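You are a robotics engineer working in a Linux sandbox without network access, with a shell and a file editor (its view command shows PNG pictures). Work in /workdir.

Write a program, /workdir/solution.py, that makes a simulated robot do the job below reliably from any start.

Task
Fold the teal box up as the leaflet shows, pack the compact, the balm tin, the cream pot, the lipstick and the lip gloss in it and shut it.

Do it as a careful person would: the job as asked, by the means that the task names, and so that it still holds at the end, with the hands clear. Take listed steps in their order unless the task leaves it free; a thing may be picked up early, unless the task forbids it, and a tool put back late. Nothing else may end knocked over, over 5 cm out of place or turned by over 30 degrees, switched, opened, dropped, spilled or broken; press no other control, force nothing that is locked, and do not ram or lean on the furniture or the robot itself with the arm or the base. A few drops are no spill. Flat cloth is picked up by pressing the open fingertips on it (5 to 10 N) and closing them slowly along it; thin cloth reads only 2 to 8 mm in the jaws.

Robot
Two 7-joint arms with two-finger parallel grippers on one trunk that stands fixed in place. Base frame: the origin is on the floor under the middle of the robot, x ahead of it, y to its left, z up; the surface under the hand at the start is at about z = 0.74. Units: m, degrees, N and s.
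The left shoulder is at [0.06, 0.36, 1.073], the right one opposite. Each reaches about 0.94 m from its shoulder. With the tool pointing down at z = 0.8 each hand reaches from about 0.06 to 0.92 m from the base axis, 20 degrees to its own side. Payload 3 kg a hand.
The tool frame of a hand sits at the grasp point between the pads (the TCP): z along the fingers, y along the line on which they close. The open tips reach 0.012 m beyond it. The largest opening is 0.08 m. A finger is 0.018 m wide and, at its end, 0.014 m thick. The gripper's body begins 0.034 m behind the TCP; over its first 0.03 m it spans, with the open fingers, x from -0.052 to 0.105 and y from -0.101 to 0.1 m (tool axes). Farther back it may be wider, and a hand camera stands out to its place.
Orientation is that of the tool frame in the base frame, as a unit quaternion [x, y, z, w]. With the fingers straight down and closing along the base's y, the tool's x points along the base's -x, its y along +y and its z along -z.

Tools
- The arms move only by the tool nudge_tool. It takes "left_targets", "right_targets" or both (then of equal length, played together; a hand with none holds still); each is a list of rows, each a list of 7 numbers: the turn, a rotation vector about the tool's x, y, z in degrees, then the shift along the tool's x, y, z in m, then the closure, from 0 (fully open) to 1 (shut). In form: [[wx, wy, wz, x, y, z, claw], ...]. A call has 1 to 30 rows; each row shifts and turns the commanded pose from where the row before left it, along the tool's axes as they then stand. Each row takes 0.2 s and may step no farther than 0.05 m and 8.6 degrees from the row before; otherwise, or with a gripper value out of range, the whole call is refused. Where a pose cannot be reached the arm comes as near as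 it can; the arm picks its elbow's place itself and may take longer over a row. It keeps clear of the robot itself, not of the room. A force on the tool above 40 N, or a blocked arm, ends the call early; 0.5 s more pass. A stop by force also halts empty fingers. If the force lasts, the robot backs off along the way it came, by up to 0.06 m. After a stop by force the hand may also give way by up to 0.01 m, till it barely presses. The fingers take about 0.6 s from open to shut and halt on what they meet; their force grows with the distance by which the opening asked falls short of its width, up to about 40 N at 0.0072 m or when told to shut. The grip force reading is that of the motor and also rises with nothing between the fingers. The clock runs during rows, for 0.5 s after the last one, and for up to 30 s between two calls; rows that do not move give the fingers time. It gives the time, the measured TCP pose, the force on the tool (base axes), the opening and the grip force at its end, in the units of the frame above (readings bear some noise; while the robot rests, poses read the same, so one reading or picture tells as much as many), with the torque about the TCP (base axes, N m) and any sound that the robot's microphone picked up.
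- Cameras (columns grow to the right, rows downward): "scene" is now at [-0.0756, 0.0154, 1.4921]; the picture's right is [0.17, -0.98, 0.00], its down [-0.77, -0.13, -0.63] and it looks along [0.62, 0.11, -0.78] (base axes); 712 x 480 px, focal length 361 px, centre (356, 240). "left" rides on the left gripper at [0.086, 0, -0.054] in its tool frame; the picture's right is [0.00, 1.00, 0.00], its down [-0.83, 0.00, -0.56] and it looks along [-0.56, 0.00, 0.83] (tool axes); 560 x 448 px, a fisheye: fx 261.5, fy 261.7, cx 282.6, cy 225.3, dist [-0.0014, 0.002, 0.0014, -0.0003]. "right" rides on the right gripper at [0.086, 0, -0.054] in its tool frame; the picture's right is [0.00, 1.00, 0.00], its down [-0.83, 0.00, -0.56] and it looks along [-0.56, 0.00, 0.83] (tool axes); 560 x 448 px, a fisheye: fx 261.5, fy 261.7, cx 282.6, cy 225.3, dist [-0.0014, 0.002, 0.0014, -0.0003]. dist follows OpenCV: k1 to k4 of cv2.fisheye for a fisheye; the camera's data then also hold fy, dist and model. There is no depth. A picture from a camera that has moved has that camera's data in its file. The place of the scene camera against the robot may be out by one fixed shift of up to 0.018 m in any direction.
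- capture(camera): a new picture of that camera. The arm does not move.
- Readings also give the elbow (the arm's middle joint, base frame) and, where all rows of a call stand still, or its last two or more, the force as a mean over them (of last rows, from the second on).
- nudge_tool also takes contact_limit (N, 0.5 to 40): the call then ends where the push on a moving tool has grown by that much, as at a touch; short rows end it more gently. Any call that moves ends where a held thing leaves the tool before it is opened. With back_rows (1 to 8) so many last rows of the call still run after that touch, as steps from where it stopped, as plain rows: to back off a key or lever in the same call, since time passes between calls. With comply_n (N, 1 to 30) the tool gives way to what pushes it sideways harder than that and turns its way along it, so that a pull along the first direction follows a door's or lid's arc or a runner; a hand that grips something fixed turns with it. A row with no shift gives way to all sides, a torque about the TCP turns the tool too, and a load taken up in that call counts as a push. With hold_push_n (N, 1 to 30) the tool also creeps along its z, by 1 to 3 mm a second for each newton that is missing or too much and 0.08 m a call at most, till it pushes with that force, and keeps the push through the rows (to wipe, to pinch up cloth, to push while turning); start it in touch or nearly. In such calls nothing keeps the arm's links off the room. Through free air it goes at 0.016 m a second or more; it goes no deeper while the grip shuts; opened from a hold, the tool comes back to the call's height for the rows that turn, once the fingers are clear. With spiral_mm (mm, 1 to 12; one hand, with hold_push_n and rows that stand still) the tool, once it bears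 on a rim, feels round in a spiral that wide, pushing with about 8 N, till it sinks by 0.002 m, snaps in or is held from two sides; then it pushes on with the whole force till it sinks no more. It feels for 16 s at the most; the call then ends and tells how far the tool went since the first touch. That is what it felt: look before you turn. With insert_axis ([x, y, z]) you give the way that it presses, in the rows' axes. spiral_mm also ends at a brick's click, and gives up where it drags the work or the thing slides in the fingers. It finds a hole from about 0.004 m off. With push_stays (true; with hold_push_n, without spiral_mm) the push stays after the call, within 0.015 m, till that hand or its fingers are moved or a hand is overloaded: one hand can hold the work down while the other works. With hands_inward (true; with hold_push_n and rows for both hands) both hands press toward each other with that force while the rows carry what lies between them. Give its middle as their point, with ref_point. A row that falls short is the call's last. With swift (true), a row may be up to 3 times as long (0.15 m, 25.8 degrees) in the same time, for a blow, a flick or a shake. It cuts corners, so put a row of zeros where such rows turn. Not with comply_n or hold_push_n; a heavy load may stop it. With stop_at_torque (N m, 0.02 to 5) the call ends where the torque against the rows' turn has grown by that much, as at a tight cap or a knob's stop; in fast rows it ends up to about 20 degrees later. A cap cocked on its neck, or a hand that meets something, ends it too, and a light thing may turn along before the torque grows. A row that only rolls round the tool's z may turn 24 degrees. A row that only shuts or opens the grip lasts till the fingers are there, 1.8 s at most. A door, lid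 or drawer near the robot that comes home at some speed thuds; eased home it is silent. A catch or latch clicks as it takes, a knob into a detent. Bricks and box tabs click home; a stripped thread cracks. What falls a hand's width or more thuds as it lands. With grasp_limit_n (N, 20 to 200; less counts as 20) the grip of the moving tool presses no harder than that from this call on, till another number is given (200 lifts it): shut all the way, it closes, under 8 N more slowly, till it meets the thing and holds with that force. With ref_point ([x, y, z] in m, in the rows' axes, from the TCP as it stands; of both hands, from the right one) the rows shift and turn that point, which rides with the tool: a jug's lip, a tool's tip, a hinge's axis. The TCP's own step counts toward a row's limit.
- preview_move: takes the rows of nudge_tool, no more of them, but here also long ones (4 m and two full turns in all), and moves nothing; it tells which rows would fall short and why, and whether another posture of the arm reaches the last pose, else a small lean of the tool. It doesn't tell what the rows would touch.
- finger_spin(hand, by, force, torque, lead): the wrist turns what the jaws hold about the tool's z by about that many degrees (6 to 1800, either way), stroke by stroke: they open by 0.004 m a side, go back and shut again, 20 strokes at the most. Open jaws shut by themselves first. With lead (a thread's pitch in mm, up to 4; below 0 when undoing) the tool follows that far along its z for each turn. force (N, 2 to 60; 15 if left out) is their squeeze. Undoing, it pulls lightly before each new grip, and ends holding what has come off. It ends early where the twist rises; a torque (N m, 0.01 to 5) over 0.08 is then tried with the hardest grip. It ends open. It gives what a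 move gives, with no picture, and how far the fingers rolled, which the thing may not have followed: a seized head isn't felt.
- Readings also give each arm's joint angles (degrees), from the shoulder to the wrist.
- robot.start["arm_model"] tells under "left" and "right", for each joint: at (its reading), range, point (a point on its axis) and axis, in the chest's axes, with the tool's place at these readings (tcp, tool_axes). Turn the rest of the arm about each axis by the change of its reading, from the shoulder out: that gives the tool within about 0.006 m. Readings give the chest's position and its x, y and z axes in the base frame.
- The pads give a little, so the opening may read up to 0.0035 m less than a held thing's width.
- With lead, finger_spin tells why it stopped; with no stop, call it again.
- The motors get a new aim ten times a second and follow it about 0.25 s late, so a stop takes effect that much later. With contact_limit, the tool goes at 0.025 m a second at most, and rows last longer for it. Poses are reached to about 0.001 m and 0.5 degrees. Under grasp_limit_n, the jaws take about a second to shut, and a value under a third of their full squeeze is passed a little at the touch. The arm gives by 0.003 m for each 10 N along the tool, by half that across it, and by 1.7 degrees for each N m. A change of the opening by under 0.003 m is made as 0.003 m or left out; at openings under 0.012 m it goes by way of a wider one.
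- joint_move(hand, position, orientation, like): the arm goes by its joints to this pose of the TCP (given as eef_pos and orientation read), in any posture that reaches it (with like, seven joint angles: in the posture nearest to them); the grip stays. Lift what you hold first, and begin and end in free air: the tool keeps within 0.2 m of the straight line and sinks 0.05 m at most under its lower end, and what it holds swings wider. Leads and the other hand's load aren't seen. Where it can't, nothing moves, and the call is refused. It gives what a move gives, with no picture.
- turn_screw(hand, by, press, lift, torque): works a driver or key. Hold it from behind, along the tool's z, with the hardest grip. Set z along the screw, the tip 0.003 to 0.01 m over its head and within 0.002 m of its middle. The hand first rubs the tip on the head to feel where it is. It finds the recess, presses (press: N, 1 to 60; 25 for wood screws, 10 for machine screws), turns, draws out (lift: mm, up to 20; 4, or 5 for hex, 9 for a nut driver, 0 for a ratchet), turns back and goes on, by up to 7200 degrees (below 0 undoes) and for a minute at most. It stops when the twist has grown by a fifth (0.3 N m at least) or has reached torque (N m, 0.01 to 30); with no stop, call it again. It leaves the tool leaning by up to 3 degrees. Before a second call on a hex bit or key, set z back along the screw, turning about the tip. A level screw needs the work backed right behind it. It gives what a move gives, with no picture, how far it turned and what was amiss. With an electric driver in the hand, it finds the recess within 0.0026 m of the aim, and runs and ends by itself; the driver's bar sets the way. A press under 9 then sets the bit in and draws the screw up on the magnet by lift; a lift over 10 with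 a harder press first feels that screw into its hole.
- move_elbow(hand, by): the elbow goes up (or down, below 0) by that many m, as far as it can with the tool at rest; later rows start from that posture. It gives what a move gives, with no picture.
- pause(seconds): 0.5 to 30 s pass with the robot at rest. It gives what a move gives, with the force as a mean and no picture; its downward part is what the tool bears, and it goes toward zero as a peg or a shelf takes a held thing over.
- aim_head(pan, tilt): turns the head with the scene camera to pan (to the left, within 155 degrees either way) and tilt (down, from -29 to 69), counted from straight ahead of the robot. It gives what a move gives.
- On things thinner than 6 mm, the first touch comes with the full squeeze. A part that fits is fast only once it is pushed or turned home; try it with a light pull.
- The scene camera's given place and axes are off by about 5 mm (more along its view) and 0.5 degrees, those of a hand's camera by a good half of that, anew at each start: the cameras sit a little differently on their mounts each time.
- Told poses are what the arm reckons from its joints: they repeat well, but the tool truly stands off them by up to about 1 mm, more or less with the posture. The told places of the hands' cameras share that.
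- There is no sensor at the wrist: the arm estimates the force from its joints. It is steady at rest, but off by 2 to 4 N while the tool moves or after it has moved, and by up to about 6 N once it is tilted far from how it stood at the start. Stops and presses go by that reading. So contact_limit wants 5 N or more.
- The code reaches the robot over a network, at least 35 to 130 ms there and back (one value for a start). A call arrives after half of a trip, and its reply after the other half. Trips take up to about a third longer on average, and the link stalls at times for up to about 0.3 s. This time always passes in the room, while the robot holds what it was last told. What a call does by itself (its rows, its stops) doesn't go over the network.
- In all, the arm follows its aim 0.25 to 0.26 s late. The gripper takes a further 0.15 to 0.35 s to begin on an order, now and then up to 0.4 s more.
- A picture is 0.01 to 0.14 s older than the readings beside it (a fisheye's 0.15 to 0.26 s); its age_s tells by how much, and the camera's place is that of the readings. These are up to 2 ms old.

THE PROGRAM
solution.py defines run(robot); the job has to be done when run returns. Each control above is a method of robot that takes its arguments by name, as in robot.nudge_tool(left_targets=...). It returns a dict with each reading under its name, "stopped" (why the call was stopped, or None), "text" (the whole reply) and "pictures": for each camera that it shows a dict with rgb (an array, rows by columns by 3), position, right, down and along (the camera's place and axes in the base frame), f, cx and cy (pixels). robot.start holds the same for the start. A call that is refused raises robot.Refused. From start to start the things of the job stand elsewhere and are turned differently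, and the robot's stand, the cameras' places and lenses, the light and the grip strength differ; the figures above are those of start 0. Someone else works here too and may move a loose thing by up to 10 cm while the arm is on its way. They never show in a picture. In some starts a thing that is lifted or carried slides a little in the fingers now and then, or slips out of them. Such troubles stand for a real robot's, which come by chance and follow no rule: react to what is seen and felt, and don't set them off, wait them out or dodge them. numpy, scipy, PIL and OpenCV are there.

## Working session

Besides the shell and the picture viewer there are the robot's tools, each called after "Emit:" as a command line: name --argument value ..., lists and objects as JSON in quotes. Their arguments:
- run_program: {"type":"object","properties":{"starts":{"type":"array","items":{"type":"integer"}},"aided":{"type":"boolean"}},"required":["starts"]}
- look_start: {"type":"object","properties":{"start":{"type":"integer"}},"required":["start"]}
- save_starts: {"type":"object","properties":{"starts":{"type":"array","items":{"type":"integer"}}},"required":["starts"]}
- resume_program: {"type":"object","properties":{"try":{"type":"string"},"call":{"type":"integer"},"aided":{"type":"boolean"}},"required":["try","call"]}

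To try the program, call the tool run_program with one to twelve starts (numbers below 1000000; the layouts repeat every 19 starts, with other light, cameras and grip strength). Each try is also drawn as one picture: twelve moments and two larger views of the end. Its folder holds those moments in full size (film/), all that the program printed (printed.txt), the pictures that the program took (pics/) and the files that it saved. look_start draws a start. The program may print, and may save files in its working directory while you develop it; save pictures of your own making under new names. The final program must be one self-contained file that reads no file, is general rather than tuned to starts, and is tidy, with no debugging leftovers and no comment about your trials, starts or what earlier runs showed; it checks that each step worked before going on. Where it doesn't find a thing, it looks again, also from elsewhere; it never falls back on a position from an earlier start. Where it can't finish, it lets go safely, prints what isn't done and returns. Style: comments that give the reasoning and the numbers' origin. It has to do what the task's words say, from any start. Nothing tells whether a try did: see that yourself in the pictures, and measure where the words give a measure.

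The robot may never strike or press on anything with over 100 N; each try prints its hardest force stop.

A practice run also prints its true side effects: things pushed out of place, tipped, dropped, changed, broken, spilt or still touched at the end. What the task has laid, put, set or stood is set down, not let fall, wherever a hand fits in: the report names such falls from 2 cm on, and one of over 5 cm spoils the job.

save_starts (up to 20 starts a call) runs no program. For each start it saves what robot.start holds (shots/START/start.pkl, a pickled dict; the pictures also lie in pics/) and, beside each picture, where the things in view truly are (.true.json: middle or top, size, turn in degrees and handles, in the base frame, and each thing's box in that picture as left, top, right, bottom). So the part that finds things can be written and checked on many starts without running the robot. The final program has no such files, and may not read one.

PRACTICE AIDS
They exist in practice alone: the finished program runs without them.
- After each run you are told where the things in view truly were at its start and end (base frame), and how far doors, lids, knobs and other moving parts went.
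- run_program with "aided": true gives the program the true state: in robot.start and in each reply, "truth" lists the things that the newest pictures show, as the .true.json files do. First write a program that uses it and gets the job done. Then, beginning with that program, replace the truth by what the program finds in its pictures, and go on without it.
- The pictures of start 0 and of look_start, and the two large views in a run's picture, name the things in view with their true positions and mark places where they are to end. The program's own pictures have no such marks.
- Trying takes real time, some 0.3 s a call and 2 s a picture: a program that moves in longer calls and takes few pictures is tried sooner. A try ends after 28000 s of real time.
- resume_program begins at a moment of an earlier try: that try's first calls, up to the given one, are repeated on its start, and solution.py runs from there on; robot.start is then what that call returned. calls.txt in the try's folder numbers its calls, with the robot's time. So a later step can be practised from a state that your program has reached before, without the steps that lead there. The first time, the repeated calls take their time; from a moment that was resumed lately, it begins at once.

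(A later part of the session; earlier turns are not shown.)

Emit:
run_program --starts '[1,3,4,8,9,10,11,14,15]' --aided true

```text
start 1: the program ran to its end; ended at 875 s after 451 calls; force stops 0; side effects: none; picture: runs/054_start1/film.png
truly, at the start (base frame, m): teal box middle [0.588, -0.044, 0.749], turned 180.0 degrees; compact middle [0.714, 0.193, 0.757], turned 1.0 degrees; teal box inside top [0.588, -0.045, 0.75], turned 180.0 degrees; balm tin middle [0.647, 0.299, 0.757], turned 169.0 degrees; cream pot middle [0.541, 0.344, 0.76], turned 172.0 degrees; lipstick middle [0.583, 0.216, 0.758], turned 36.0 degrees; lip gloss middle [0.457, 0.257, 0.757], turned 153.0 degrees; teal box back wall middle [0.588, -0.145, 0.749], turned to -0.0 degrees (shut 90.0, open 0.0); kit board middle [0.58, -0.055, 0.744], turned -90.0 degrees; teal box lid middle [0.588, -0.242, 0.749], turned to 0.0 degrees (shut 90.0, open 0.0); teal box left back ear middle [0.715, -0.144, 0.749], turned to 0.0 degrees (shut 90.0, open 0.0); teal box right back ear middle [0.461, -0.144, 0.749], turned to 0.0 degrees (shut 90.0, open 0.0); teal box left side middle [0.715, -0.044, 0.749], turned to 0.0 degrees (shut 90.0, open 0.0); teal box right side middle [0.461, -0.044, 0.749], turned to 0.0 degrees (shut 90.0, open 0.0); teal box left lid wing middle [0.706, -0.245, 0.749], turned to 0.0 degrees (shut 90.0, open 0.0); teal box right lid wing middle [0.47, -0.245, 0.749], turned to 0.0 degrees (shut 90.0, open 0.0)
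truly, at the end (base frame, m): teal box middle [0.564, -0.048, 0.749], turned -180.0 degrees; compact middle [0.6, -0.016, 0.759], turned -84.0 degrees; teal box inside top [0.564, -0.049, 0.75], turned -180.0 degrees; balm tin middle [0.616, -0.078, 0.759], turned 142.0 degrees; cream pot middle [0.52, -0.011, 0.762], turned 97.0 degrees; lipstick middle [0.511, -0.074, 0.76], turned -99.0 degrees; lip gloss middle [0.56, -0.062, 0.759], turned 93.0 degrees; teal box wall top middle [0.564, 0.025, 0.801], turned to 88.5 degrees (shut 90.0, open 0.0); teal box front wall middle [0.564, 0.027, 0.775], turned to 89.5 degrees (shut 90.0, open 0.0); teal box lid flap middle [0.564, 0.019, 0.78], turned to 88.0 degrees (shut 90.0, open 0.0); teal box lid middle [0.564, -0.053, 0.802], turned to 91.8 degrees (shut 90.0, open 0.0); teal box left back ear middle [0.638, -0.119, 0.775], turned to 89.5 degrees (shut 90.0, open 0.0); teal box back wall middle [0.565, -0.123, 0.775], turned to 87.7 degrees (shut 90.0, open 0.0); teal box right lid wing middle [0.47, -0.05, 0.782], turned to 100.4 degrees (shut 90.0, open 0.0); teal box right side middle [0.463, -0.048, 0.775], turned to 89.2 degrees (shut 90.0, open 0.0); teal box right back ear middle [0.491, -0.121, 0.775], turned to 89.5 degrees (shut 90.0, open 0.0)
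truly, parts that move: teal box back wall turns from 90 (shut) to 0 (open) degrees: -0 at the start, -1.2 to 90.5 on the way, 87.7 at the end; teal box lid turns from 90 (shut) to 0 (open) degrees: 0 at the start, -9.1 to 91.8 on the way, 91.8 at the end; teal box left back ear turns from 90 (shut) to 0 (open) degrees: 0 at the start, -22.7 to 141.9 on the way, 89.5 at the end; teal box right back ear turns from 90 (shut) to 0 (open) degrees: 0 at the start, -9.9 to 142.4 on the way, 89.5 at the end; teal box left side turns from 90 (shut) to 0 (open) degrees: 0 at the start, 0 to 147.1 on the way, 89.2 at the end; teal box right side turns from 90 (shut) to 0 (open) degrees: 0 at the start, 0 to 147.2 on the way, 89.2 at the end; teal box left lid wing turns from 90 (shut) to 0 (open) degrees: 0 at the start, 0 to 169.8 on the way, 100.9 at the end; teal box right lid wing turns from 90 (shut) to 0 (open) degrees: 0 at the start, 0 to 169.9 on the way, 100.4 at the end
The box is folded, packed and shut.

start 3: the program ran to its end; ended at 1003 s after 511 calls; force stops 0; side effects: none; picture: runs/054_start3/film.png
truly, at the start (base frame, m): teal box middle [0.483, -0.13, 0.749], turned -179.0 degrees; compact middle [0.645, 0.122, 0.757], turned -96.0 degrees; teal box inside top [0.483, -0.131, 0.75], turned -179.0 degrees; balm tin middle [0.651, 0.271, 0.755], turned 150.0 degrees; cream pot middle [0.505, 0.26, 0.76], turned -73.0 degrees; lipstick middle [0.578, 0.112, 0.758], turned -109.0 degrees; lip gloss middle [0.343, 0.115, 0.757], turned -35.0 degrees; teal box left side middle [0.61, -0.129, 0.749], turned to 0.0 degrees (shut 90.0, open 0.0); teal box left back ear middle [0.61, -0.229, 0.749], turned to 0.0 degrees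 (shut 90.0, open 0.0); kit board middle [0.475, -0.141, 0.744], turned -89.0 degrees; teal box left front ear middle [0.608, -0.027, 0.749], turned to -0.0 degrees (shut 90.0, open 0.0); teal box back wall middle [0.484, -0.231, 0.749], turned to -0.0 degrees (shut 90.0, open 0.0); teal box front wall middle [0.482, -0.029, 0.749], turned to -0.0 degrees (shut 90.0, open 0.0); flat box leaflet middle [0.823, -0.128, 0.873], turned -89.0 degrees; teal box wall top middle [0.481, -0.001, 0.749], turned to 0.0 degrees (shut 90.0, open 0.0); teal box left lid wing middle [0.602, -0.33, 0.749], turned to 0.0 degrees (shut 90.0, open 0.0)
truly, at the end (base frame, m): teal box middle [0.484, -0.133, 0.749], turned -178.0 degrees; compact middle [0.52, -0.102, 0.759], turned -175.0 degrees; teal box inside top [0.484, -0.134, 0.75], turned -178.0 degrees; balm tin middle [0.539, -0.161, 0.759], turned 115.0 degrees; cream pot middle [0.441, -0.097, 0.762], turned -145.0 degrees; lipstick middle [0.434, -0.16, 0.76], turned -98.0 degrees; lip gloss middle [0.481, -0.146, 0.759], turned -86.0 degrees; teal box wall top middle [0.482, -0.06, 0.801], turned to 88.6 degrees (shut 90.0, open 0.0); teal box front wall middle [0.482, -0.058, 0.775], turned to 89.5 degrees (shut 90.0, open 0.0); teal box lid flap middle [0.482, -0.067, 0.782], turned to 88.5 degrees (shut 90.0, open 0.0); teal box lid middle [0.484, -0.138, 0.802], turned to 91.2 degrees (shut 90.0, open 0.0); teal box right lid wing middle [0.39, -0.137, 0.783], turned to 100.3 degrees (shut 90.0, open 0.0); teal box left back ear middle [0.56, -0.203, 0.775], turned to 89.5 degrees (shut 90.0, open 0.0); teal box back wall middle [0.486, -0.208, 0.775], turned to 87.7 degrees (shut 90.0, open 0.0); teal box right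 side middle [0.383, -0.136, 0.775], turned to 89.3 degrees (shut 90.0, open 0.0); teal box left lid wing middle [0.578, -0.132, 0.783], turned to 100.5 degrees (shut 90.0, open 0.0)
truly, parts that move: teal box left side turns from 90 (shut) to 0 (open) degrees: 0 at the start, 0 to 147.5 on the way, 89.2 at the end; teal box left back ear turns from 90 (shut) to 0 (open) degrees: 0 at the start, -23.8 to 142.5 on the way, 89.5 at the end; teal box left front ear turns from 90 (shut) to 0 (open) degrees: -0 at the start, -23.9 to 142.2 on the way, 89.6 at the end; teal box back wall turns from 90 (shut) to 0 (open) degrees: -0 at the start, -1 to 90.5 on the way, 87.7 at the end; teal box front wall turns from 90 (shut) to 0 (open) degrees: -0 at the start, -0 to 90.5 on the way, 89.5 at the end; teal box wall top turns from 90 (shut) to 0 (open) degrees: 0 at the start, -0.1 to 102.6 on the way, 88.6 at the end; teal box left lid wing turns from 90 (shut) to 0 (open) degrees: 0 at the start, 0 to 170.2 on the way, 100.5 at the end; teal box lid flap turns from 90 (shut) to 0 (open) degrees: 0 at the start, 0 to 101.6 on the way, 88.5 at the end
The box is folded, packed and shut.

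start 4: the program ran to its end; ended at 771 s after 384 calls; force stops 1, the hardest at 58 N; side effects: none; picture: runs/054_start4/film.png
truly, at the start (base frame, m): teal box middle [0.488, -0.144, 0.749], turned -180.0 degrees; compact middle [0.48, 0.206, 0.757], turned -86.0 degrees; teal box inside top [0.488, -0.145, 0.75], turned -180.0 degrees; balm tin middle [0.61, 0.222, 0.757], turned -159.0 degrees; cream pot middle [0.663, 0.127, 0.757], turned -52.0 degrees; lipstick middle [0.468, 0.119, 0.758], turned 41.0 degrees; lip gloss middle [0.333, 0.102, 0.757], turned -155.0 degrees; teal box left side middle [0.615, -0.144, 0.749], turned to 0.0 degrees (shut 90.0, open 0.0); flat box leaflet middle [0.801, -0.141, 0.873], turned -82.0 degrees; teal box left back ear middle [0.615, -0.244, 0.749], turned to 0.0 degrees (shut 90.0, open 0.0); teal box back wall middle [0.488, -0.245, 0.749], turned to -0.0 degrees (shut 90.0, open 0.0); kit board middle [0.48, -0.155, 0.744], turned -90.0 degrees; teal box left front ear middle [0.615, -0.042, 0.749], turned to -0.0 degrees (shut 90.0, open 0.0); teal t-shirt middle [0.797, 0.368, 0.784], its own corners (two of the hem, then the upper outer ends) [[0.703, 0.359, 0.744], [0.807, 0.387, 0.742], [0.716, 0.239, 0.752], [0.728, 0.427, 0.741]], the middle of its top edge [0.907, 0.335, 0.744], 12% lying open; teal box left lid wing middle [0.606, -0.345, 0.749], turned to 0.0 degrees (shut 90.0, open 0.0); teal box front wall middle [0.488, -0.043, 0.749], turned to -0.0 degrees (shut 90.0, open 0.0)
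truly, at the end (base frame, m): teal box middle [0.452, -0.081, 0.749], turned -169.0 degrees; compact middle [0.481, 0.205, 0.757], turned -86.0 degrees; teal box inside top [0.452, -0.083, 0.75], turned -169.0 degrees; balm tin middle [0.611, 0.221, 0.757], turned -159.0 degrees; cream pot middle [0.668, 0.126, 0.756], turned -52.0 degrees; lipstick middle [0.469, 0.118, 0.758], turned 41.0 degrees; lip gloss middle [0.334, 0.101, 0.757], turned -155.0 degrees; teal box lid flap middle [0.505, -0.35, 0.783], turned to 53.2 degrees (shut 90.0, open 0.0); teal box left lid wing middle [0.582, -0.253, 0.792], turned to 98.6 degrees (shut 90.0, open 0.0); teal box lid middle [0.489, -0.266, 0.772], turned to -39.2 degrees (shut 90.0, open 0.0); teal box wall top middle [0.438, -0.01, 0.801], turned to 89.9 degrees (shut 90.0, open 0.0); teal box right lid wing middle [0.398, -0.289, 0.792], turned to 102.5 degrees (shut 90.0, open 0.0); teal box front wall middle [0.437, -0.008, 0.775], turned to 89.5 degrees (shut 90.0, open 0.0); teal box inner wall middle [0.438, -0.013, 0.775], turned to 89.3 degrees (shut 90.0, open 0.0); teal box back wall middle [0.471, -0.176, 0.764], turned to 34.4 degrees (shut 90.0, open 0.0); teal box left back ear middle [0.539, -0.14, 0.775], turned to 85.6 degrees (shut 90.0, open 0.0)
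truly, parts that move: teal box left side turns from 90 (shut) to 0 (open) degrees: 0 at the start, 0 to 148.3 on the way, 89.3 at the end; teal box left back ear turns from 90 (shut) to 0 (open) degrees: 0 at the start, -26.1 to 141.8 on the way, 85.6 at the end; teal box back wall turns from 90 (shut) to 0 (open) degrees: -0 at the start, -0.7 to 90.5 on the way, 34.4 at the end; teal box left front ear turns from 90 (shut) to 0 (open) degrees: -0 at the start, -26.1 to 142.5 on the way, 89.6 at the end; teal box left lid wing turns from 90 (shut) to 0 (open) degrees: 0 at the start, 0 to 172 on the way, 98.6 at the end; teal box front wall turns from 90 (shut) to 0 (open) degrees: -0 at the start, -0 to 90.5 on the way, 89.5 at the end; teal box lid flap turns from 90 (shut) to 0 (open) degrees: 0 at the start, 0 to 102.5 on the way, 53.2 at the end; teal box lid turns from 90 (shut) to 0 (open) degrees: 0 at the start, -40.7 to 0.7 on the way, -39.2 at the end
Mishap: the back wall fell flat again.
Mishap: the back wall fell flat again.
Mishap: stopped in row 8 (left hand): the force on the tool passed its limit at 58 N (the readings are from after the stop); the commanded pose is now the measured one.
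Mishap: the back wall fell flat again.
Not done: raising the back wall, packing the compact, packing the balm tin, packing the cream pot, packing the lipstick, packing the lip gloss, shutting the lid.

start 8: the program ran to its end; ended at 957 s after 483 calls; force stops 0; side effects: none; picture: runs/054_start8/film.png
truly, at the start (base frame, m): teal box middle [0.488, -0.094, 0.749], turned -180.0 degrees; compact middle [0.451, 0.294, 0.757], turned -150.0 degrees; teal box inside top [0.488, -0.095, 0.75], turned -180.0 degrees; balm tin middle [0.592, 0.193, 0.757], turned 131.0 degrees; cream pot middle [0.704, 0.191, 0.752], turned -139.0 degrees; lipstick middle [0.478, 0.139, 0.758], turned 148.0 degrees; lip gloss middle [0.34, 0.106, 0.757], turned -112.0 degrees; kit board middle [0.48, -0.105, 0.744], turned -90.0 degrees; teal box front wall middle [0.488, 0.007, 0.749], turned to -0.0 degrees (shut 90.0, open 0.0); teal box left side middle [0.615, -0.094, 0.749], turned to 0.0 degrees (shut 90.0, open 0.0); teal box back wall middle [0.488, -0.194, 0.749], turned to -0.0 degrees (shut 90.0, open 0.0); teal box wall top middle [0.488, 0.035, 0.749], turned to -0.0 degrees (shut 90.0, open 0.0); teal box left front ear middle [0.615, 0.008, 0.749], turned to -0.0 degrees (shut 90.0, open 0.0); teal box left back ear middle [0.615, -0.194, 0.749], turned to 0.0 degrees (shut 90.0, open 0.0); teal box inner wall middle [0.488, 0.063, 0.749], turned to -0.0 degrees (shut 90.0, open 0.0); teal box right side middle [0.361, -0.094, 0.749], turned to 0.0 degrees (shut 90.0, open 0.0)
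truly, at the end (base frame, m): teal box middle [0.492, -0.096, 0.749], turned -179.0 degrees; compact middle [0.528, -0.066, 0.759], turned 95.0 degrees; teal box inside top [0.492, -0.098, 0.75], turned -179.0 degrees; balm tin middle [0.545, -0.126, 0.759], turned 96.0 degrees; cream pot middle [0.448, -0.06, 0.762], turned 146.0 degrees; lipstick middle [0.44, -0.122, 0.76], turned 81.0 degrees; lip gloss middle [0.488, -0.111, 0.759], turned -87.0 degrees; teal box wall top middle [0.491, -0.024, 0.801], turned to 89.1 degrees (shut 90.0, open 0.0); teal box front wall middle [0.491, -0.022, 0.775], turned to 89.5 degrees (shut 90.0, open 0.0); teal box lid flap middle [0.491, -0.03, 0.78], turned to 88.0 degrees (shut 90.0, open 0.0); teal box lid middle [0.492, -0.102, 0.802], turned to 91.7 degrees (shut 90.0, open 0.0); teal box left back ear middle [0.567, -0.168, 0.775], turned to 89.5 degrees (shut 90.0, open 0.0); teal box right lid wing middle [0.398, -0.099, 0.782], turned to 100.6 degrees (shut 90.0, open 0.0); teal box back wall middle [0.493, -0.172, 0.775], turned to 87.7 degrees (shut 90.0, open 0.0); teal box right side middle [0.391, -0.098, 0.775], turned to 89.2 degrees (shut 90.0, open 0.0); teal box right back ear middle [0.42, -0.17, 0.775], turned to 89.5 degrees (shut 90.0, open 0.0)
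truly, parts that move: teal box front wall turns from 90 (shut) to 0 (open) degrees: -0 at the start, -0.4 to 90.5 on the way, 89.5 at the end; teal box left side turns from 90 (shut) to 0 (open) degrees: 0 at the start, 0 to 146.8 on the way, 89.2 at the end; teal box back wall turns from 90 (shut) to 0 (open) degrees: -0 at the start, -1.7 to 90.5 on the way, 87.7 at the end; teal box wall top turns from 90 (shut) to 0 (open) degrees: -0 at the start, -0.1 to 102.3 on the way, 89.1 at the end; teal box left front ear turns from 90 (shut) to 0 (open) degrees: -0 at the start, -21.8 to 142 on the way, 89.6 at the end; teal box left back ear turns from 90 (shut) to 0 (open) degrees: 0 at the start, -21.8 to 142.1 on the way, 89.5 at the end; teal box inner wall turns from 90 (shut) to 0 (open) degrees: -0 at the start, -0 to 106.5 on the way, 90.1 at the end; teal box right side turns from 90 (shut) to 0 (open) degrees: 0 at the start, 0 to 147.8 on the way, 89.2 at the end
The box is folded, packed and shut.

start 9: the program ran to its end; ended at 1107 s after 585 calls; force stops 0; side effects: none; picture: runs/054_start9/film.png
truly, at the start (base frame, m): teal box middle [0.488, -0.044, 0.749], turned -180.0 degrees; compact middle [0.456, 0.353, 0.757], turned 180.0 degrees; teal box inside top [0.488, -0.045, 0.75], turned -180.0 degrees; balm tin middle [0.444, 0.242, 0.757], turned -58.0 degrees; cream pot middle [0.616, 0.184, 0.76], turned -85.0 degrees; lipstick middle [0.471, 0.163, 0.758], turned 9.0 degrees; lip gloss middle [0.35, 0.203, 0.757], turned -26.0 degrees; teal box left side middle [0.615, -0.044, 0.749], turned to 0.0 degrees (shut 90.0, open 0.0); teal box left front ear middle [0.615, 0.058, 0.749], turned to -0.0 degrees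 (shut 90.0, open 0.0); kit board middle [0.48, -0.055, 0.744], turned -90.0 degrees; teal box front wall middle [0.488, 0.057, 0.749], turned to -0.0 degrees (shut 90.0, open 0.0); teal box wall top middle [0.488, 0.085, 0.749], turned to -0.0 degrees (shut 90.0, open 0.0); teal box left back ear middle [0.615, -0.144, 0.749], turned to 0.0 degrees (shut 90.0, open 0.0); teal box back wall middle [0.488, -0.144, 0.749], turned to -0.0 degrees (shut 90.0, open 0.0); teal box inner wall middle [0.488, 0.113, 0.749], turned to -0.0 degrees (shut 90.0, open 0.0); teal box right side middle [0.361, -0.044, 0.749], turned to 0.0 degrees (shut 90.0, open 0.0)
truly, at the end (base frame, m): teal box middle [0.505, -0.027, 0.749], turned -178.0 degrees; compact middle [0.538, 0.003, 0.759], turned 96.0 degrees; teal box inside top [0.505, -0.028, 0.75], turned -178.0 degrees; balm tin middle [0.56, -0.056, 0.759], turned -93.0 degrees; cream pot middle [0.46, 0.008, 0.762], turned -159.0 degrees; lipstick middle [0.453, -0.056, 0.76], turned -98.0 degrees; lip gloss middle [0.493, -0.045, 0.759], turned -93.0 degrees; teal box wall top middle [0.502, 0.046, 0.801], turned to 87.9 degrees (shut 90.0, open 0.0); teal box front wall middle [0.502, 0.048, 0.775], turned to 89.5 degrees (shut 90.0, open 0.0); teal box lid flap middle [0.502, 0.039, 0.781], turned to 88.2 degrees (shut 90.0, open 0.0); teal box lid middle [0.506, -0.033, 0.802], turned to 91.5 degrees (shut 90.0, open 0.0); teal box left back ear middle [0.582, -0.096, 0.775], turned to 89.5 degrees (shut 90.0, open 0.0); teal box back wall middle [0.509, -0.103, 0.775], turned to 87.7 degrees (shut 90.0, open 0.0); teal box right lid wing middle [0.412, -0.033, 0.782], turned to 101.1 degrees (shut 90.0, open 0.0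); teal box right side middle [0.404, -0.031, 0.775], turned to 89.3 degrees (shut 90.0, open 0.0); teal box right back ear middle [0.435, -0.103, 0.775], turned to 89.5 degrees (shut 90.0, open 0.0)
truly, parts that move: teal box left side turns from 90 (shut) to 0 (open) degrees: 0 at the start, 0 to 148.2 on the way, 89.1 at the end; teal box left front ear turns from 90 (shut) to 0 (open) degrees: -0 at the start, -25.7 to 142.2 on the way, 89.6 at the end; teal box front wall turns from 90 (shut) to 0 (open) degrees: -0 at the start, -0.9 to 90.5 on the way, 89.5 at the end; teal box wall top turns from 90 (shut) to 0 (open) degrees: -0 at the start, -0.1 to 102.3 on the way, 87.9 at the end; teal box left back ear turns from 90 (shut) to 0 (open) degrees: 0 at the start, -25.7 to 142.1 on the way, 89.5 at the end; teal box back wall turns from 90 (shut) to 0 (open) degrees: -0 at the start, -1.4 to 90.5 on the way, 87.7 at the end; teal box inner wall turns from 90 (shut) to 0 (open) degrees: -0 at the start, -0 to 103.6 on the way, 91.3 at the end; teal box right side turns from 90 (shut) to 0 (open) degrees: 0 at the start, 0 to 147.6 on the way, 89.3 at the end
Mishap: stopped in row 9 (left hand): the held thing left the tool; the commanded pose is now the measured one.
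Mishap: the hand met something on the way down to the lipstick.
Mishap: the hand met something on the way down to the lipstick.
Mishap: the hand met something on the way down to the lipstick.
Mishap: the hand met something on the way down to the lipstick.
Mishap: the hand met something on the way down to the lipstick.
Mishap: the hand met something on the way down to the lipstick.
The box is folded, packed and shut.

start 10: the program ran to its end; ended at 1035 s after 532 calls; force stops 0; side effects: none; picture: runs/054_start10/film.png
truly, at the start (base frame, m): teal box middle [0.488, -0.244, 0.749], turned -180.0 degrees; compact middle [0.477, 0.029, 0.757], turned -105.0 degrees; teal box inside top [0.488, -0.245, 0.75], turned -180.0 degrees; balm tin middle [0.622, 0.136, 0.757], turned 27.0 degrees; cream pot middle [0.699, 0.037, 0.752], turned -98.0 degrees; lipstick middle [0.439, 0.14, 0.758], turned 144.0 degrees; lip gloss middle [0.365, 0.075, 0.757], turned -97.0 degrees; teal box back wall middle [0.488, -0.344, 0.749], turned to -0.0 degrees (shut 90.0, open 0.0); kit board middle [0.48, -0.255, 0.744], turned -90.0 degrees; teal box left side middle [0.615, -0.244, 0.749], turned to 0.0 degrees (shut 90.0, open 0.0); teal t-shirt middle [0.797, 0.268, 0.784], its own corners (two of the hem, then the upper outer ends) [[0.703, 0.26, 0.744], [0.807, 0.287, 0.742], [0.716, 0.139, 0.752], [0.728, 0.328, 0.741]], the middle of its top edge [0.907, 0.236, 0.744], 12% lying open; teal box left back ear middle [0.615, -0.344, 0.749], turned to 0.0 degrees (shut 90.0, open 0.0); teal box front wall middle [0.488, -0.143, 0.749], turned to -0.0 degrees (shut 90.0, open 0.0); teal box lid middle [0.488, -0.441, 0.749], turned to 0.0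 degrees (shut 90.0, open 0.0); teal box left front ear middle [0.615, -0.142, 0.749], turned to -0.0 degrees (shut 90.0, open 0.0); teal box right side middle [0.361, -0.244, 0.749], turned to 0.0 degrees (shut 90.0, open 0.0)
truly, at the end (base frame, m): teal box middle [0.487, -0.223, 0.749], turned -179.0 degrees; compact middle [0.522, -0.195, 0.759], turned -176.0 degrees; teal box inside top [0.487, -0.225, 0.75], turned -179.0 degrees; balm tin middle [0.542, -0.254, 0.759], turned -6.0 degrees; cream pot middle [0.443, -0.188, 0.762], turned -170.0 degrees; lipstick middle [0.436, -0.249, 0.76], turned 81.0 degrees; lip gloss middle [0.482, -0.238, 0.759], turned -88.0 degrees; teal box wall top middle [0.486, -0.151, 0.801], turned to 88.1 degrees (shut 90.0, open 0.0); teal box front wall middle [0.486, -0.148, 0.775], turned to 89.5 degrees (shut 90.0, open 0.0); teal box lid flap middle [0.486, -0.157, 0.78], turned to 87.9 degrees (shut 90.0, open 0.0); teal box lid middle [0.487, -0.229, 0.801], turned to 91.9 degrees (shut 90.0, open 0.0); teal box left back ear middle [0.562, -0.295, 0.775], turned to 89.5 degrees (shut 90.0, open 0.0); teal box back wall middle [0.488, -0.299, 0.775], turned to 87.7 degrees (shut 90.0, open 0.0); teal box right lid wing middle [0.394, -0.226, 0.782], turned to 101.7 degrees (shut 90.0, open 0.0); teal box right side middle [0.386, -0.225, 0.775], turned to 89.2 degrees (shut 90.0, open 0.0); teal box right back ear middle [0.415, -0.297, 0.775], turned to 89.5 degrees (shut 90.0, open 0.0)
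truly, parts that move: teal box back wall turns from 90 (shut) to 0 (open) degrees: -0 at the start, -2 to 90.5 on the way, 87.7 at the end; teal box left side turns from 90 (shut) to 0 (open) degrees: 0 at the start, 0 to 148.5 on the way, 89.2 at the end; teal box left back ear turns from 90 (shut) to 0 (open) degrees: 0 at the start, -26.7 to 142.1 on the way, 89.5 at the end; teal box front wall turns from 90 (shut) to 0 (open) degrees: -0 at the start, -0.7 to 90.5 on the way, 89.5 at the end; teal box lid turns from 90 (shut) to 0 (open) degrees: 0 at the start, -10.7 to 91.9 on the way, 91.9 at the end; teal box left front ear turns from 90 (shut) to 0 (open) degrees: -0 at the start, -26.7 to 142 on the way, 89.6 at the end; teal box right side turns from 90 (shut) to 0 (open) degrees: 0 at the start, 0 to 147 on the way, 89.2 at the end; teal box lid flap turns from 90 (shut) to 0 (open) degrees: 0 at the start, 0 to 102.6 on the way, 87.9 at the end
Mishap: stopped in row 6 (left hand): the held thing left the tool; the commanded pose is now the measured one.
Mishap: stopped in row 9 (left hand): the held thing left the tool; the commanded pose is now the measured one.
The box is folded, packed and shut.

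start 11: the program ran to its end; ended at 925 s after 484 calls; force stops 0; side effects: none; picture: runs/054_start11/film.png
truly, at the start (base frame, m): teal box middle [0.485, -0.183, 0.749], turned 179.0 degrees; compact middle [0.636, 0.212, 0.757], turned -122.0 degrees; teal box inside top [0.485, -0.184, 0.75], turned 179.0 degrees; balm tin middle [0.546, 0.192, 0.757], turned 39.0 degrees; cream pot middle [0.591, 0.032, 0.76], turned -14.0 degrees; lipstick middle [0.423, 0.047, 0.758], turned -90.0 degrees; lip gloss middle [0.37, 0.167, 0.757], turned -165.0 degrees; teal box left side middle [0.612, -0.184, 0.749], turned to 0.0 degrees (shut 90.0, open 0.0); teal box left front ear middle [0.613, -0.083, 0.749], turned to -0.0 degrees (shut 90.0, open 0.0); teal box front wall middle [0.486, -0.082, 0.749], turned to -0.0 degrees (shut 90.0, open 0.0); kit board middle [0.477, -0.194, 0.744], turned -91.0 degrees; teal box wall top middle [0.487, -0.054, 0.749], turned to -0.0 degrees (shut 90.0, open 0.0); teal box left back ear middle [0.611, -0.284, 0.749], turned to 0.0 degrees (shut 90.0, open 0.0); teal box inner wall middle [0.487, -0.026, 0.749], turned to -0.0 degrees (shut 90.0, open 0.0); teal box back wall middle [0.484, -0.283, 0.749], turned to -0.0 degrees (shut 90.0, open 0.0); flat box leaflet middle [0.821, -0.158, 0.873], turned -107.0 degrees
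truly, at the end (base frame, m): teal box middle [0.488, -0.184, 0.749], turned 179.0 degrees; compact middle [0.524, -0.155, 0.759], turned -177.0 degrees; teal box inside top [0.488, -0.185, 0.75], turned 179.0 degrees; balm tin middle [0.541, -0.215, 0.759], turned 4.0 degrees; cream pot middle [0.445, -0.145, 0.762], turned -89.0 degrees; lipstick middle [0.435, -0.209, 0.76], turned -101.0 degrees; lip gloss middle [0.484, -0.199, 0.759], turned 91.0 degrees; teal box wall top middle [0.49, -0.111, 0.801], turned to 88.4 degrees (shut 90.0, open 0.0); teal box front wall middle [0.49, -0.109, 0.775], turned to 89.5 degrees (shut 90.0, open 0.0); teal box lid flap middle [0.489, -0.118, 0.78], turned to 88.0 degrees (shut 90.0, open 0.0); teal box lid middle [0.488, -0.19, 0.802], turned to 91.8 degrees (shut 90.0, open 0.0); teal box left back ear middle [0.561, -0.258, 0.775], turned to 89.5 degrees (shut 90.0, open 0.0); teal box back wall middle [0.487, -0.26, 0.775], turned to 87.7 degrees (shut 90.0, open 0.0); teal box right lid wing middle [0.395, -0.184, 0.782], turned to 101.8 degrees (shut 90.0, open 0.0); teal box right side middle [0.387, -0.182, 0.775], turned to 89.3 degrees (shut 90.0, open 0.0); teal box right back ear middle [0.414, -0.255, 0.775], turned to 89.5 degrees (shut 90.0, open 0.0)
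truly, parts that move: teal box left side turns from 90 (shut) to 0 (open) degrees: 0 at the start, 0 to 147.9 on the way, 89.2 at the end; teal box left front ear turns from 90 (shut) to 0 (open) degrees: -0 at the start, -24.9 to 142.4 on the way, 89.6 at the end; teal box front wall turns from 90 (shut) to 0 (open) degrees: -0 at the start, -0 to 90.5 on the way, 89.5 at the end; teal box wall top turns from 90 (shut) to 0 (open) degrees: -0 at the start, -0.1 to 102.2 on the way, 88.4 at the end; teal box left back ear turns from 90 (shut) to 0 (open) degrees: 0 at the start, -24.8 to 142.2 on the way, 89.5 at the end; teal box inner wall turns from 90 (shut) to 0 (open) degrees: -0 at the start, -0 to 105.3 on the way, 90.8 at the end; teal box back wall turns from 90 (shut) to 0 (open) degrees: -0 at the start, -1.7 to 90.5 on the way, 87.7 at the end; teal box lid flap turns from 90 (shut) to 0 (open) degrees: 0 at the start, 0 to 101.6 on the way, 88 at the end
The box is folded, packed and shut.

start 14: the program ran to its end; ended at 909 s after 460 calls; force stops 0; side effects: none; picture: runs/054_start14/film.png
truly, at the start (base frame, m): teal box middle [0.489, -0.077, 0.749], turned -180.0 degrees; compact middle [0.444, 0.291, 0.757], turned 5.0 degrees; teal box inside top [0.489, -0.078, 0.75], turned -180.0 degrees; balm tin middle [0.523, 0.303, 0.757], turned -83.0 degrees; cream pot middle [0.615, 0.211, 0.76], turned -13.0 degrees; lipstick middle [0.553, 0.14, 0.758], turned 172.0 degrees; lip gloss middle [0.363, 0.182, 0.757], turned 9.0 degrees; teal box right side middle [0.362, -0.077, 0.749], turned to 0.0 degrees (shut 90.0, open 0.0); teal box right front ear middle [0.362, 0.024, 0.749], turned to -0.0 degrees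 (shut 90.0, open 0.0); kit board middle [0.481, -0.088, 0.744], turned -90.0 degrees; teal box front wall middle [0.489, 0.024, 0.749], turned to -0.0 degrees (shut 90.0, open 0.0); teal box wall top middle [0.489, 0.052, 0.749], turned to -0.0 degrees (shut 90.0, open 0.0); teal box right back ear middle [0.363, -0.177, 0.749], turned to 0.0 degrees (shut 90.0, open 0.0); teal box inner wall middle [0.489, 0.08, 0.749], turned to -0.0 degrees (shut 90.0, open 0.0); teal box back wall middle [0.489, -0.178, 0.749], turned to -0.0 degrees (shut 90.0, open 0.0); teal t-shirt middle [0.797, 0.418, 0.784], its own corners (two of the hem, then the upper outer ends) [[0.703, 0.409, 0.744], [0.807, 0.437, 0.742], [0.716, 0.289, 0.752], [0.728, 0.477, 0.741]], the middle of its top edge [0.907, 0.385, 0.744], 12% lying open
truly, at the end (base frame, m): teal box middle [0.492, -0.078, 0.749], turned 180.0 degrees; compact middle [0.527, -0.05, 0.759], turned -86.0 degrees; teal box inside top [0.492, -0.08, 0.75], turned 180.0 degrees; balm tin middle [0.544, -0.111, 0.759], turned -112.0 degrees; cream pot middle [0.449, -0.042, 0.762], turned -88.0 degrees; lipstick middle [0.439, -0.104, 0.76], turned 80.0 degrees; lip gloss middle [0.487, -0.094, 0.759], turned -89.0 degrees; teal box wall top middle [0.492, -0.006, 0.801], turned to 89.6 degrees (shut 90.0, open 0.0); teal box front wall middle [0.492, -0.004, 0.775], turned to 89.5 degrees (shut 90.0, open 0.0); teal box lid flap middle [0.492, -0.012, 0.782], turned to 88.5 degrees (shut 90.0, open 0.0); teal box lid middle [0.492, -0.084, 0.802], turned to 91.2 degrees (shut 90.0, open 0.0); teal box left back ear middle [0.565, -0.151, 0.775], turned to 89.5 degrees (shut 90.0, open 0.0); teal box back wall middle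 [0.492, -0.154, 0.775], turned to 87.7 degrees (shut 90.0, open 0.0); teal box right lid wing middle [0.398, -0.08, 0.783], turned to 100.9 degrees (shut 90.0, open 0.0); teal box right side middle [0.39, -0.078, 0.775], turned to 89.2 degrees (shut 90.0, open 0.0); teal box right back ear middle [0.418, -0.151, 0.775], turned to 89.5 degrees (shut 90.0, open 0.0)
truly, parts that move: teal box right side turns from 90 (shut) to 0 (open) degrees: 0 at the start, 0 to 147.5 on the way, 89.2 at the end; teal box right front ear turns from 90 (shut) to 0 (open) degrees: -0 at the start, -23.7 to 142 on the way, 89.6 at the end; teal box front wall turns from 90 (shut) to 0 (open) degrees: -0 at the start, -3 to 90.5 on the way, 89.5 at the end; teal box wall top turns from 90 (shut) to 0 (open) degrees: -0 at the start, -0.1 to 102.4 on the way, 89.6 at the end; teal box right back ear turns from 90 (shut) to 0 (open) degrees: 0 at the start, -10.2 to 142.2 on the way, 89.5 at the end; teal box inner wall turns from 90 (shut) to 0 (open) degrees: -0 at the start, -0 to 105.2 on the way, 89.6 at the end; teal box back wall turns from 90 (shut) to 0 (open) degrees: -0 at the start, -1.4 to 90.5 on the way, 87.7 at the end; teal box lid flap turns from 90 (shut) to 0 (open) degrees: 0 at the start, 0 to 102.7 on the way, 88.5 at the end
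The box is folded, packed and shut.

start 15: the program ran to its end; ended at 932 s after 494 calls; force stops 0; side effects: none; picture: runs/054_start15/film.png
truly, at the start (base frame, m): teal box middle [0.634, -0.166, 0.749], turned 168.0 degrees; compact middle [0.654, 0.293, 0.757], turned 121.0 degrees; teal box inside top [0.634, -0.167, 0.75], turned 168.0 degrees; balm tin middle [0.624, 0.075, 0.757], turned 10.0 degrees; cream pot middle [0.734, 0.193, 0.76], turned -22.0 degrees; lipstick middle [0.853, 0.169, 0.75], turned -36.0 degrees; lip gloss middle [0.498, 0.061, 0.757], turned 52.0 degrees; teal box back wall middle [0.613, -0.264, 0.749], turned to -0.0 degrees (shut 90.0, open 0.0); kit board middle [0.63, -0.105, 0.744], turned -90.0 degrees; teal box right side middle [0.51, -0.139, 0.749], turned to 0.0 degrees (shut 90.0, open 0.0); teal box right back ear middle [0.489, -0.237, 0.749], turned to 0.0 degrees (shut 90.0, open 0.0); teal box front wall middle [0.656, -0.067, 0.749], turned to -0.0 degrees (shut 90.0, open 0.0); teal box left side middle [0.759, -0.192, 0.749], turned to 0.0 degrees (shut 90.0, open 0.0); teal box wall top middle [0.662, -0.039, 0.749], turned to 0.0 degrees (shut 90.0, open 0.0); teal box right front ear middle [0.532, -0.04, 0.749], turned to -0.0 degrees (shut 90.0, open 0.0); teal box left back ear middle [0.737, -0.29, 0.749], turned to 0.0 degrees (shut 90.0, open 0.0)
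truly, at the end (base frame, m): teal box middle [0.593, -0.123, 0.749], turned -180.0 degrees; compact middle [0.628, -0.094, 0.759], turned 94.0 degrees; teal box inside top [0.593, -0.124, 0.75], turned -180.0 degrees; balm tin middle [0.646, -0.153, 0.759], turned -26.0 degrees; cream pot middle [0.549, -0.088, 0.762], turned -101.0 degrees; lipstick middle [0.538, -0.149, 0.76], turned -99.0 degrees; lip gloss middle [0.587, -0.137, 0.759], turned -88.0 degrees; teal box wall top middle [0.593, -0.05, 0.801], turned to 88.2 degrees (shut 90.0, open 0.0); teal box front wall middle [0.593, -0.048, 0.775], turned to 89.5 degrees (shut 90.0, open 0.0); teal box lid flap middle [0.593, -0.057, 0.78], turned to 88.0 degrees (shut 90.0, open 0.0); teal box lid middle [0.593, -0.128, 0.802], turned to 91.8 degrees (shut 90.0, open 0.0); teal box left back ear middle [0.667, -0.195, 0.775], turned to 89.5 degrees (shut 90.0, open 0.0); teal box back wall middle [0.593, -0.199, 0.775], turned to 87.7 degrees (shut 90.0, open 0.0); teal box right lid wing middle [0.499, -0.125, 0.782], turned to 100.9 degrees (shut 90.0, open 0.0); teal box right side middle [0.492, -0.123, 0.775], turned to 89.2 degrees (shut 90.0, open 0.0); kit board middle [0.631, -0.105, 0.744], turned -90.0 degrees
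truly, parts that move: teal box back wall turns from 90 (shut) to 0 (open) degrees: -0 at the start, -0.6 to 90.5 on the way, 87.7 at the end; teal box right side turns from 90 (shut) to 0 (open) degrees: 0 at the start, 0 to 147 on the way, 89.2 at the end; teal box right back ear turns from 90 (shut) to 0 (open) degrees: 0 at the start, -9.4 to 141.9 on the way, 89.5 at the end; teal box front wall turns from 90 (shut) to 0 (open) degrees: -0 at the start, -0.5 to 90.5 on the way, 89.5 at the end; teal box left side turns from 90 (shut) to 0 (open) degrees: 0 at the start, 0 to 147.1 on the way, 89.2 at the end; teal box wall top turns from 90 (shut) to 0 (open) degrees: 0 at the start, -0.1 to 102.2 on the way, 88.2 at the end; teal box right front ear turns from 90 (shut) to 0 (open) degrees: -0 at the start, -22.5 to 142.4 on the way, 89.6 at the end; teal box left back ear turns from 90 (shut) to 0 (open) degrees: 0 at the start, -22.4 to 142.4 on the way, 89.5 at the end
The box is folded, packed and shut.
```

```bash
cd /workdir; grep -h "angle back" runs/054_start*/log.txt | awk '{printf "%s ",$4}'; echo; awk '/DONE.*fold_tuck/{p=1} p' runs/054_start4/log.txt | sed -E 's/ (fw|iw|lbe|lfe|ls|rbe|rfe|rs|wt|llw|rlw)=[0-9-]+//g; s/ q [0-9-]+ [0-9-]+ [0-9-]+//' | grep -v -E "^ +~" | cut -c1-150 | head -n 9; ls runs/054_start4/pics | grep scene; echo; awk '/FAIL/{p=1} p' runs/054_start9/log.txt | grep -E "spot|!|DONE" | sed -E 's/stopped in row/row/; s/\(the readings are from after the stop\)//' | cut -c1-160 | head -n 42
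```

```text
24 29 34 29 38 30 32 27 34 30 38 33 18 18 0 36 32 28 31 
DONE 295 600s fold_tuck lf=53
  300 fit q0.90 d[2.2,0.9],-0.4 err[1.3,0.5],-0.0 arrange
  drag to [487.6,-144.9] [10.0,10.0]
  306 fit q1.00 d[-0.7,0.5],0.4 err[-1.1,0.6],0.4 pin_front_wall
  308 bear l True 57.3 54.4 8.4
  320 angle back 18
FAIL 320 Trouble('the back wall fell flat again') [('raise_back_wall',1102)] bw=36 l=-3 lf=53
  328 fit q0.98 d[-0.2,0.1],0.1 err[-1.3,0.7],0.5 pin_front_wall
  330 bear l True 57.3 54.5 9.2
000_scene.json
000_scene.png
002_scene.json
002_scene.png
362_scene.json
362_scene.png
385_scene.json
385_scene.png
423_scene.json
423_scene.png

  405 spot lipstick True 1.56 [-36.7,117.1,0.0] err[-0.6,-0.9],-0.4
  408 spot lipstick True 1.61 [-36.9,117.7,0.0] err[-0.8,-0.4],-0.4
   ! 410 row 17 (left hand): force changed by as much as was asked [-36.6,117.4,22.5] [50.0,-330.3,189.8]
  423 spot lipstick True 1.48 [-36.1,117.5,0.0] err[-0.0,-0.7],-0.4
  426 spot lipstick True 1.56 [-36.6,118.2,0.0] err[-0.6,0.0],-0.4
   ! 428 row 16 (left hand): force changed by as much as was asked [-35.6,117.6,23.2] [50.6,-329.8,190.1]
  442 spot lipstick True 1.50 [-35.2,118.4,0.0] err[0.5,-0.5],-0.4
  445 spot lipstick True 1.62 [-36.1,118.5,0.0] err[-0.4,-0.5],-0.4
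   ! 447 row 17 (left hand): force changed by as much as was asked [-35.2,118.6,22.8] [48.6,-329.4,189.7]
  455 spot lip gloss True 1.50 [-149.2,231.1,0.0] err[-2.0,0.4],0.0
  458 spot lip gloss True 1.69 [-148.8,230.7,0.0] err[-1.5,-0.0],0.0
   ! 467 row 25 (left hand): force changed by as much as was asked [-13.6,-16.2,9.3] [48.1,-330.8,189.8]
  472 spot lip gloss True 1.37 [-11.2,11.7,0.0] err[2.1,30.7],0.7
DONE 472 912s pack lip gloss
  479 spot lipstick True 1.48 [-36.2,118.5,0.0] err[-0.8,-0.4],0.6
  482 spot lipstick True 1.57 [-36.0,118.0,0.0] err[-0.6,-0.9],-0.4
   ! 484 row 16 (left hand): force changed by as much as was asked [-35.6,118.5,22.9] [48.8,-329.9,189.7]
  498 spot lipstick True 1.51 [-35.9,118.8,0.0] err[-0.2,-0.2],-0.4
  501 spot lipstick True 1.61 [-36.4,118.6,0.0] err[-0.8,-0.3],-0.4
   ! 503 row 15 (left hand): force changed by as much as was asked [-35.6,118.1,22.9] [49.8,-330.2,189.8]
  516 spot lipstick True 1.49 [-35.1,118.3,0.0] err[0.7,-1.0],-0.4
  519 spot lipstick True 1.59 [-36.7,118.7,0.0] err[-0.9,-0.7],-0.4
   ! 521 row 17 (left hand): force changed by as much as was asked [-34.4,118.6,19.5] [49.6,-329.7,190.2]
  535 spot lipstick True 1.50 [-34.8,120.5,0.0] err[-0.6,0.0],-0.4
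  538 spot lipstick True 1.62 [-34.6,119.9,0.0] err[-0.4,-0.5],-0.4
   ! 547 row 24 (left hand): force changed by as much as was asked [-52.8,-27.0,9.8] [46.2,-329.3,189.9]
  552 spot lipstick True 1.77 [-53.8,-29.3,0.0] err[-0.1,-1.1],-0.5
DONE 552 1037s pack lipstick
DONE 580 1098s shut bw=88 fw=90 iw=91 lbe=90 lfe=90 llw=101 ls=89 l=92 lf=88 rbe=90 rfe=90 rlw=101 rs=89 wt=88
DONE 585 1107s recover bw=88 fw=90 iw=91 lbe=90 lfe=90 llw=101 ls=89 l=92 lf=88 rbe=90 rfe=90 rlw=101 rs=89 wt=88
```

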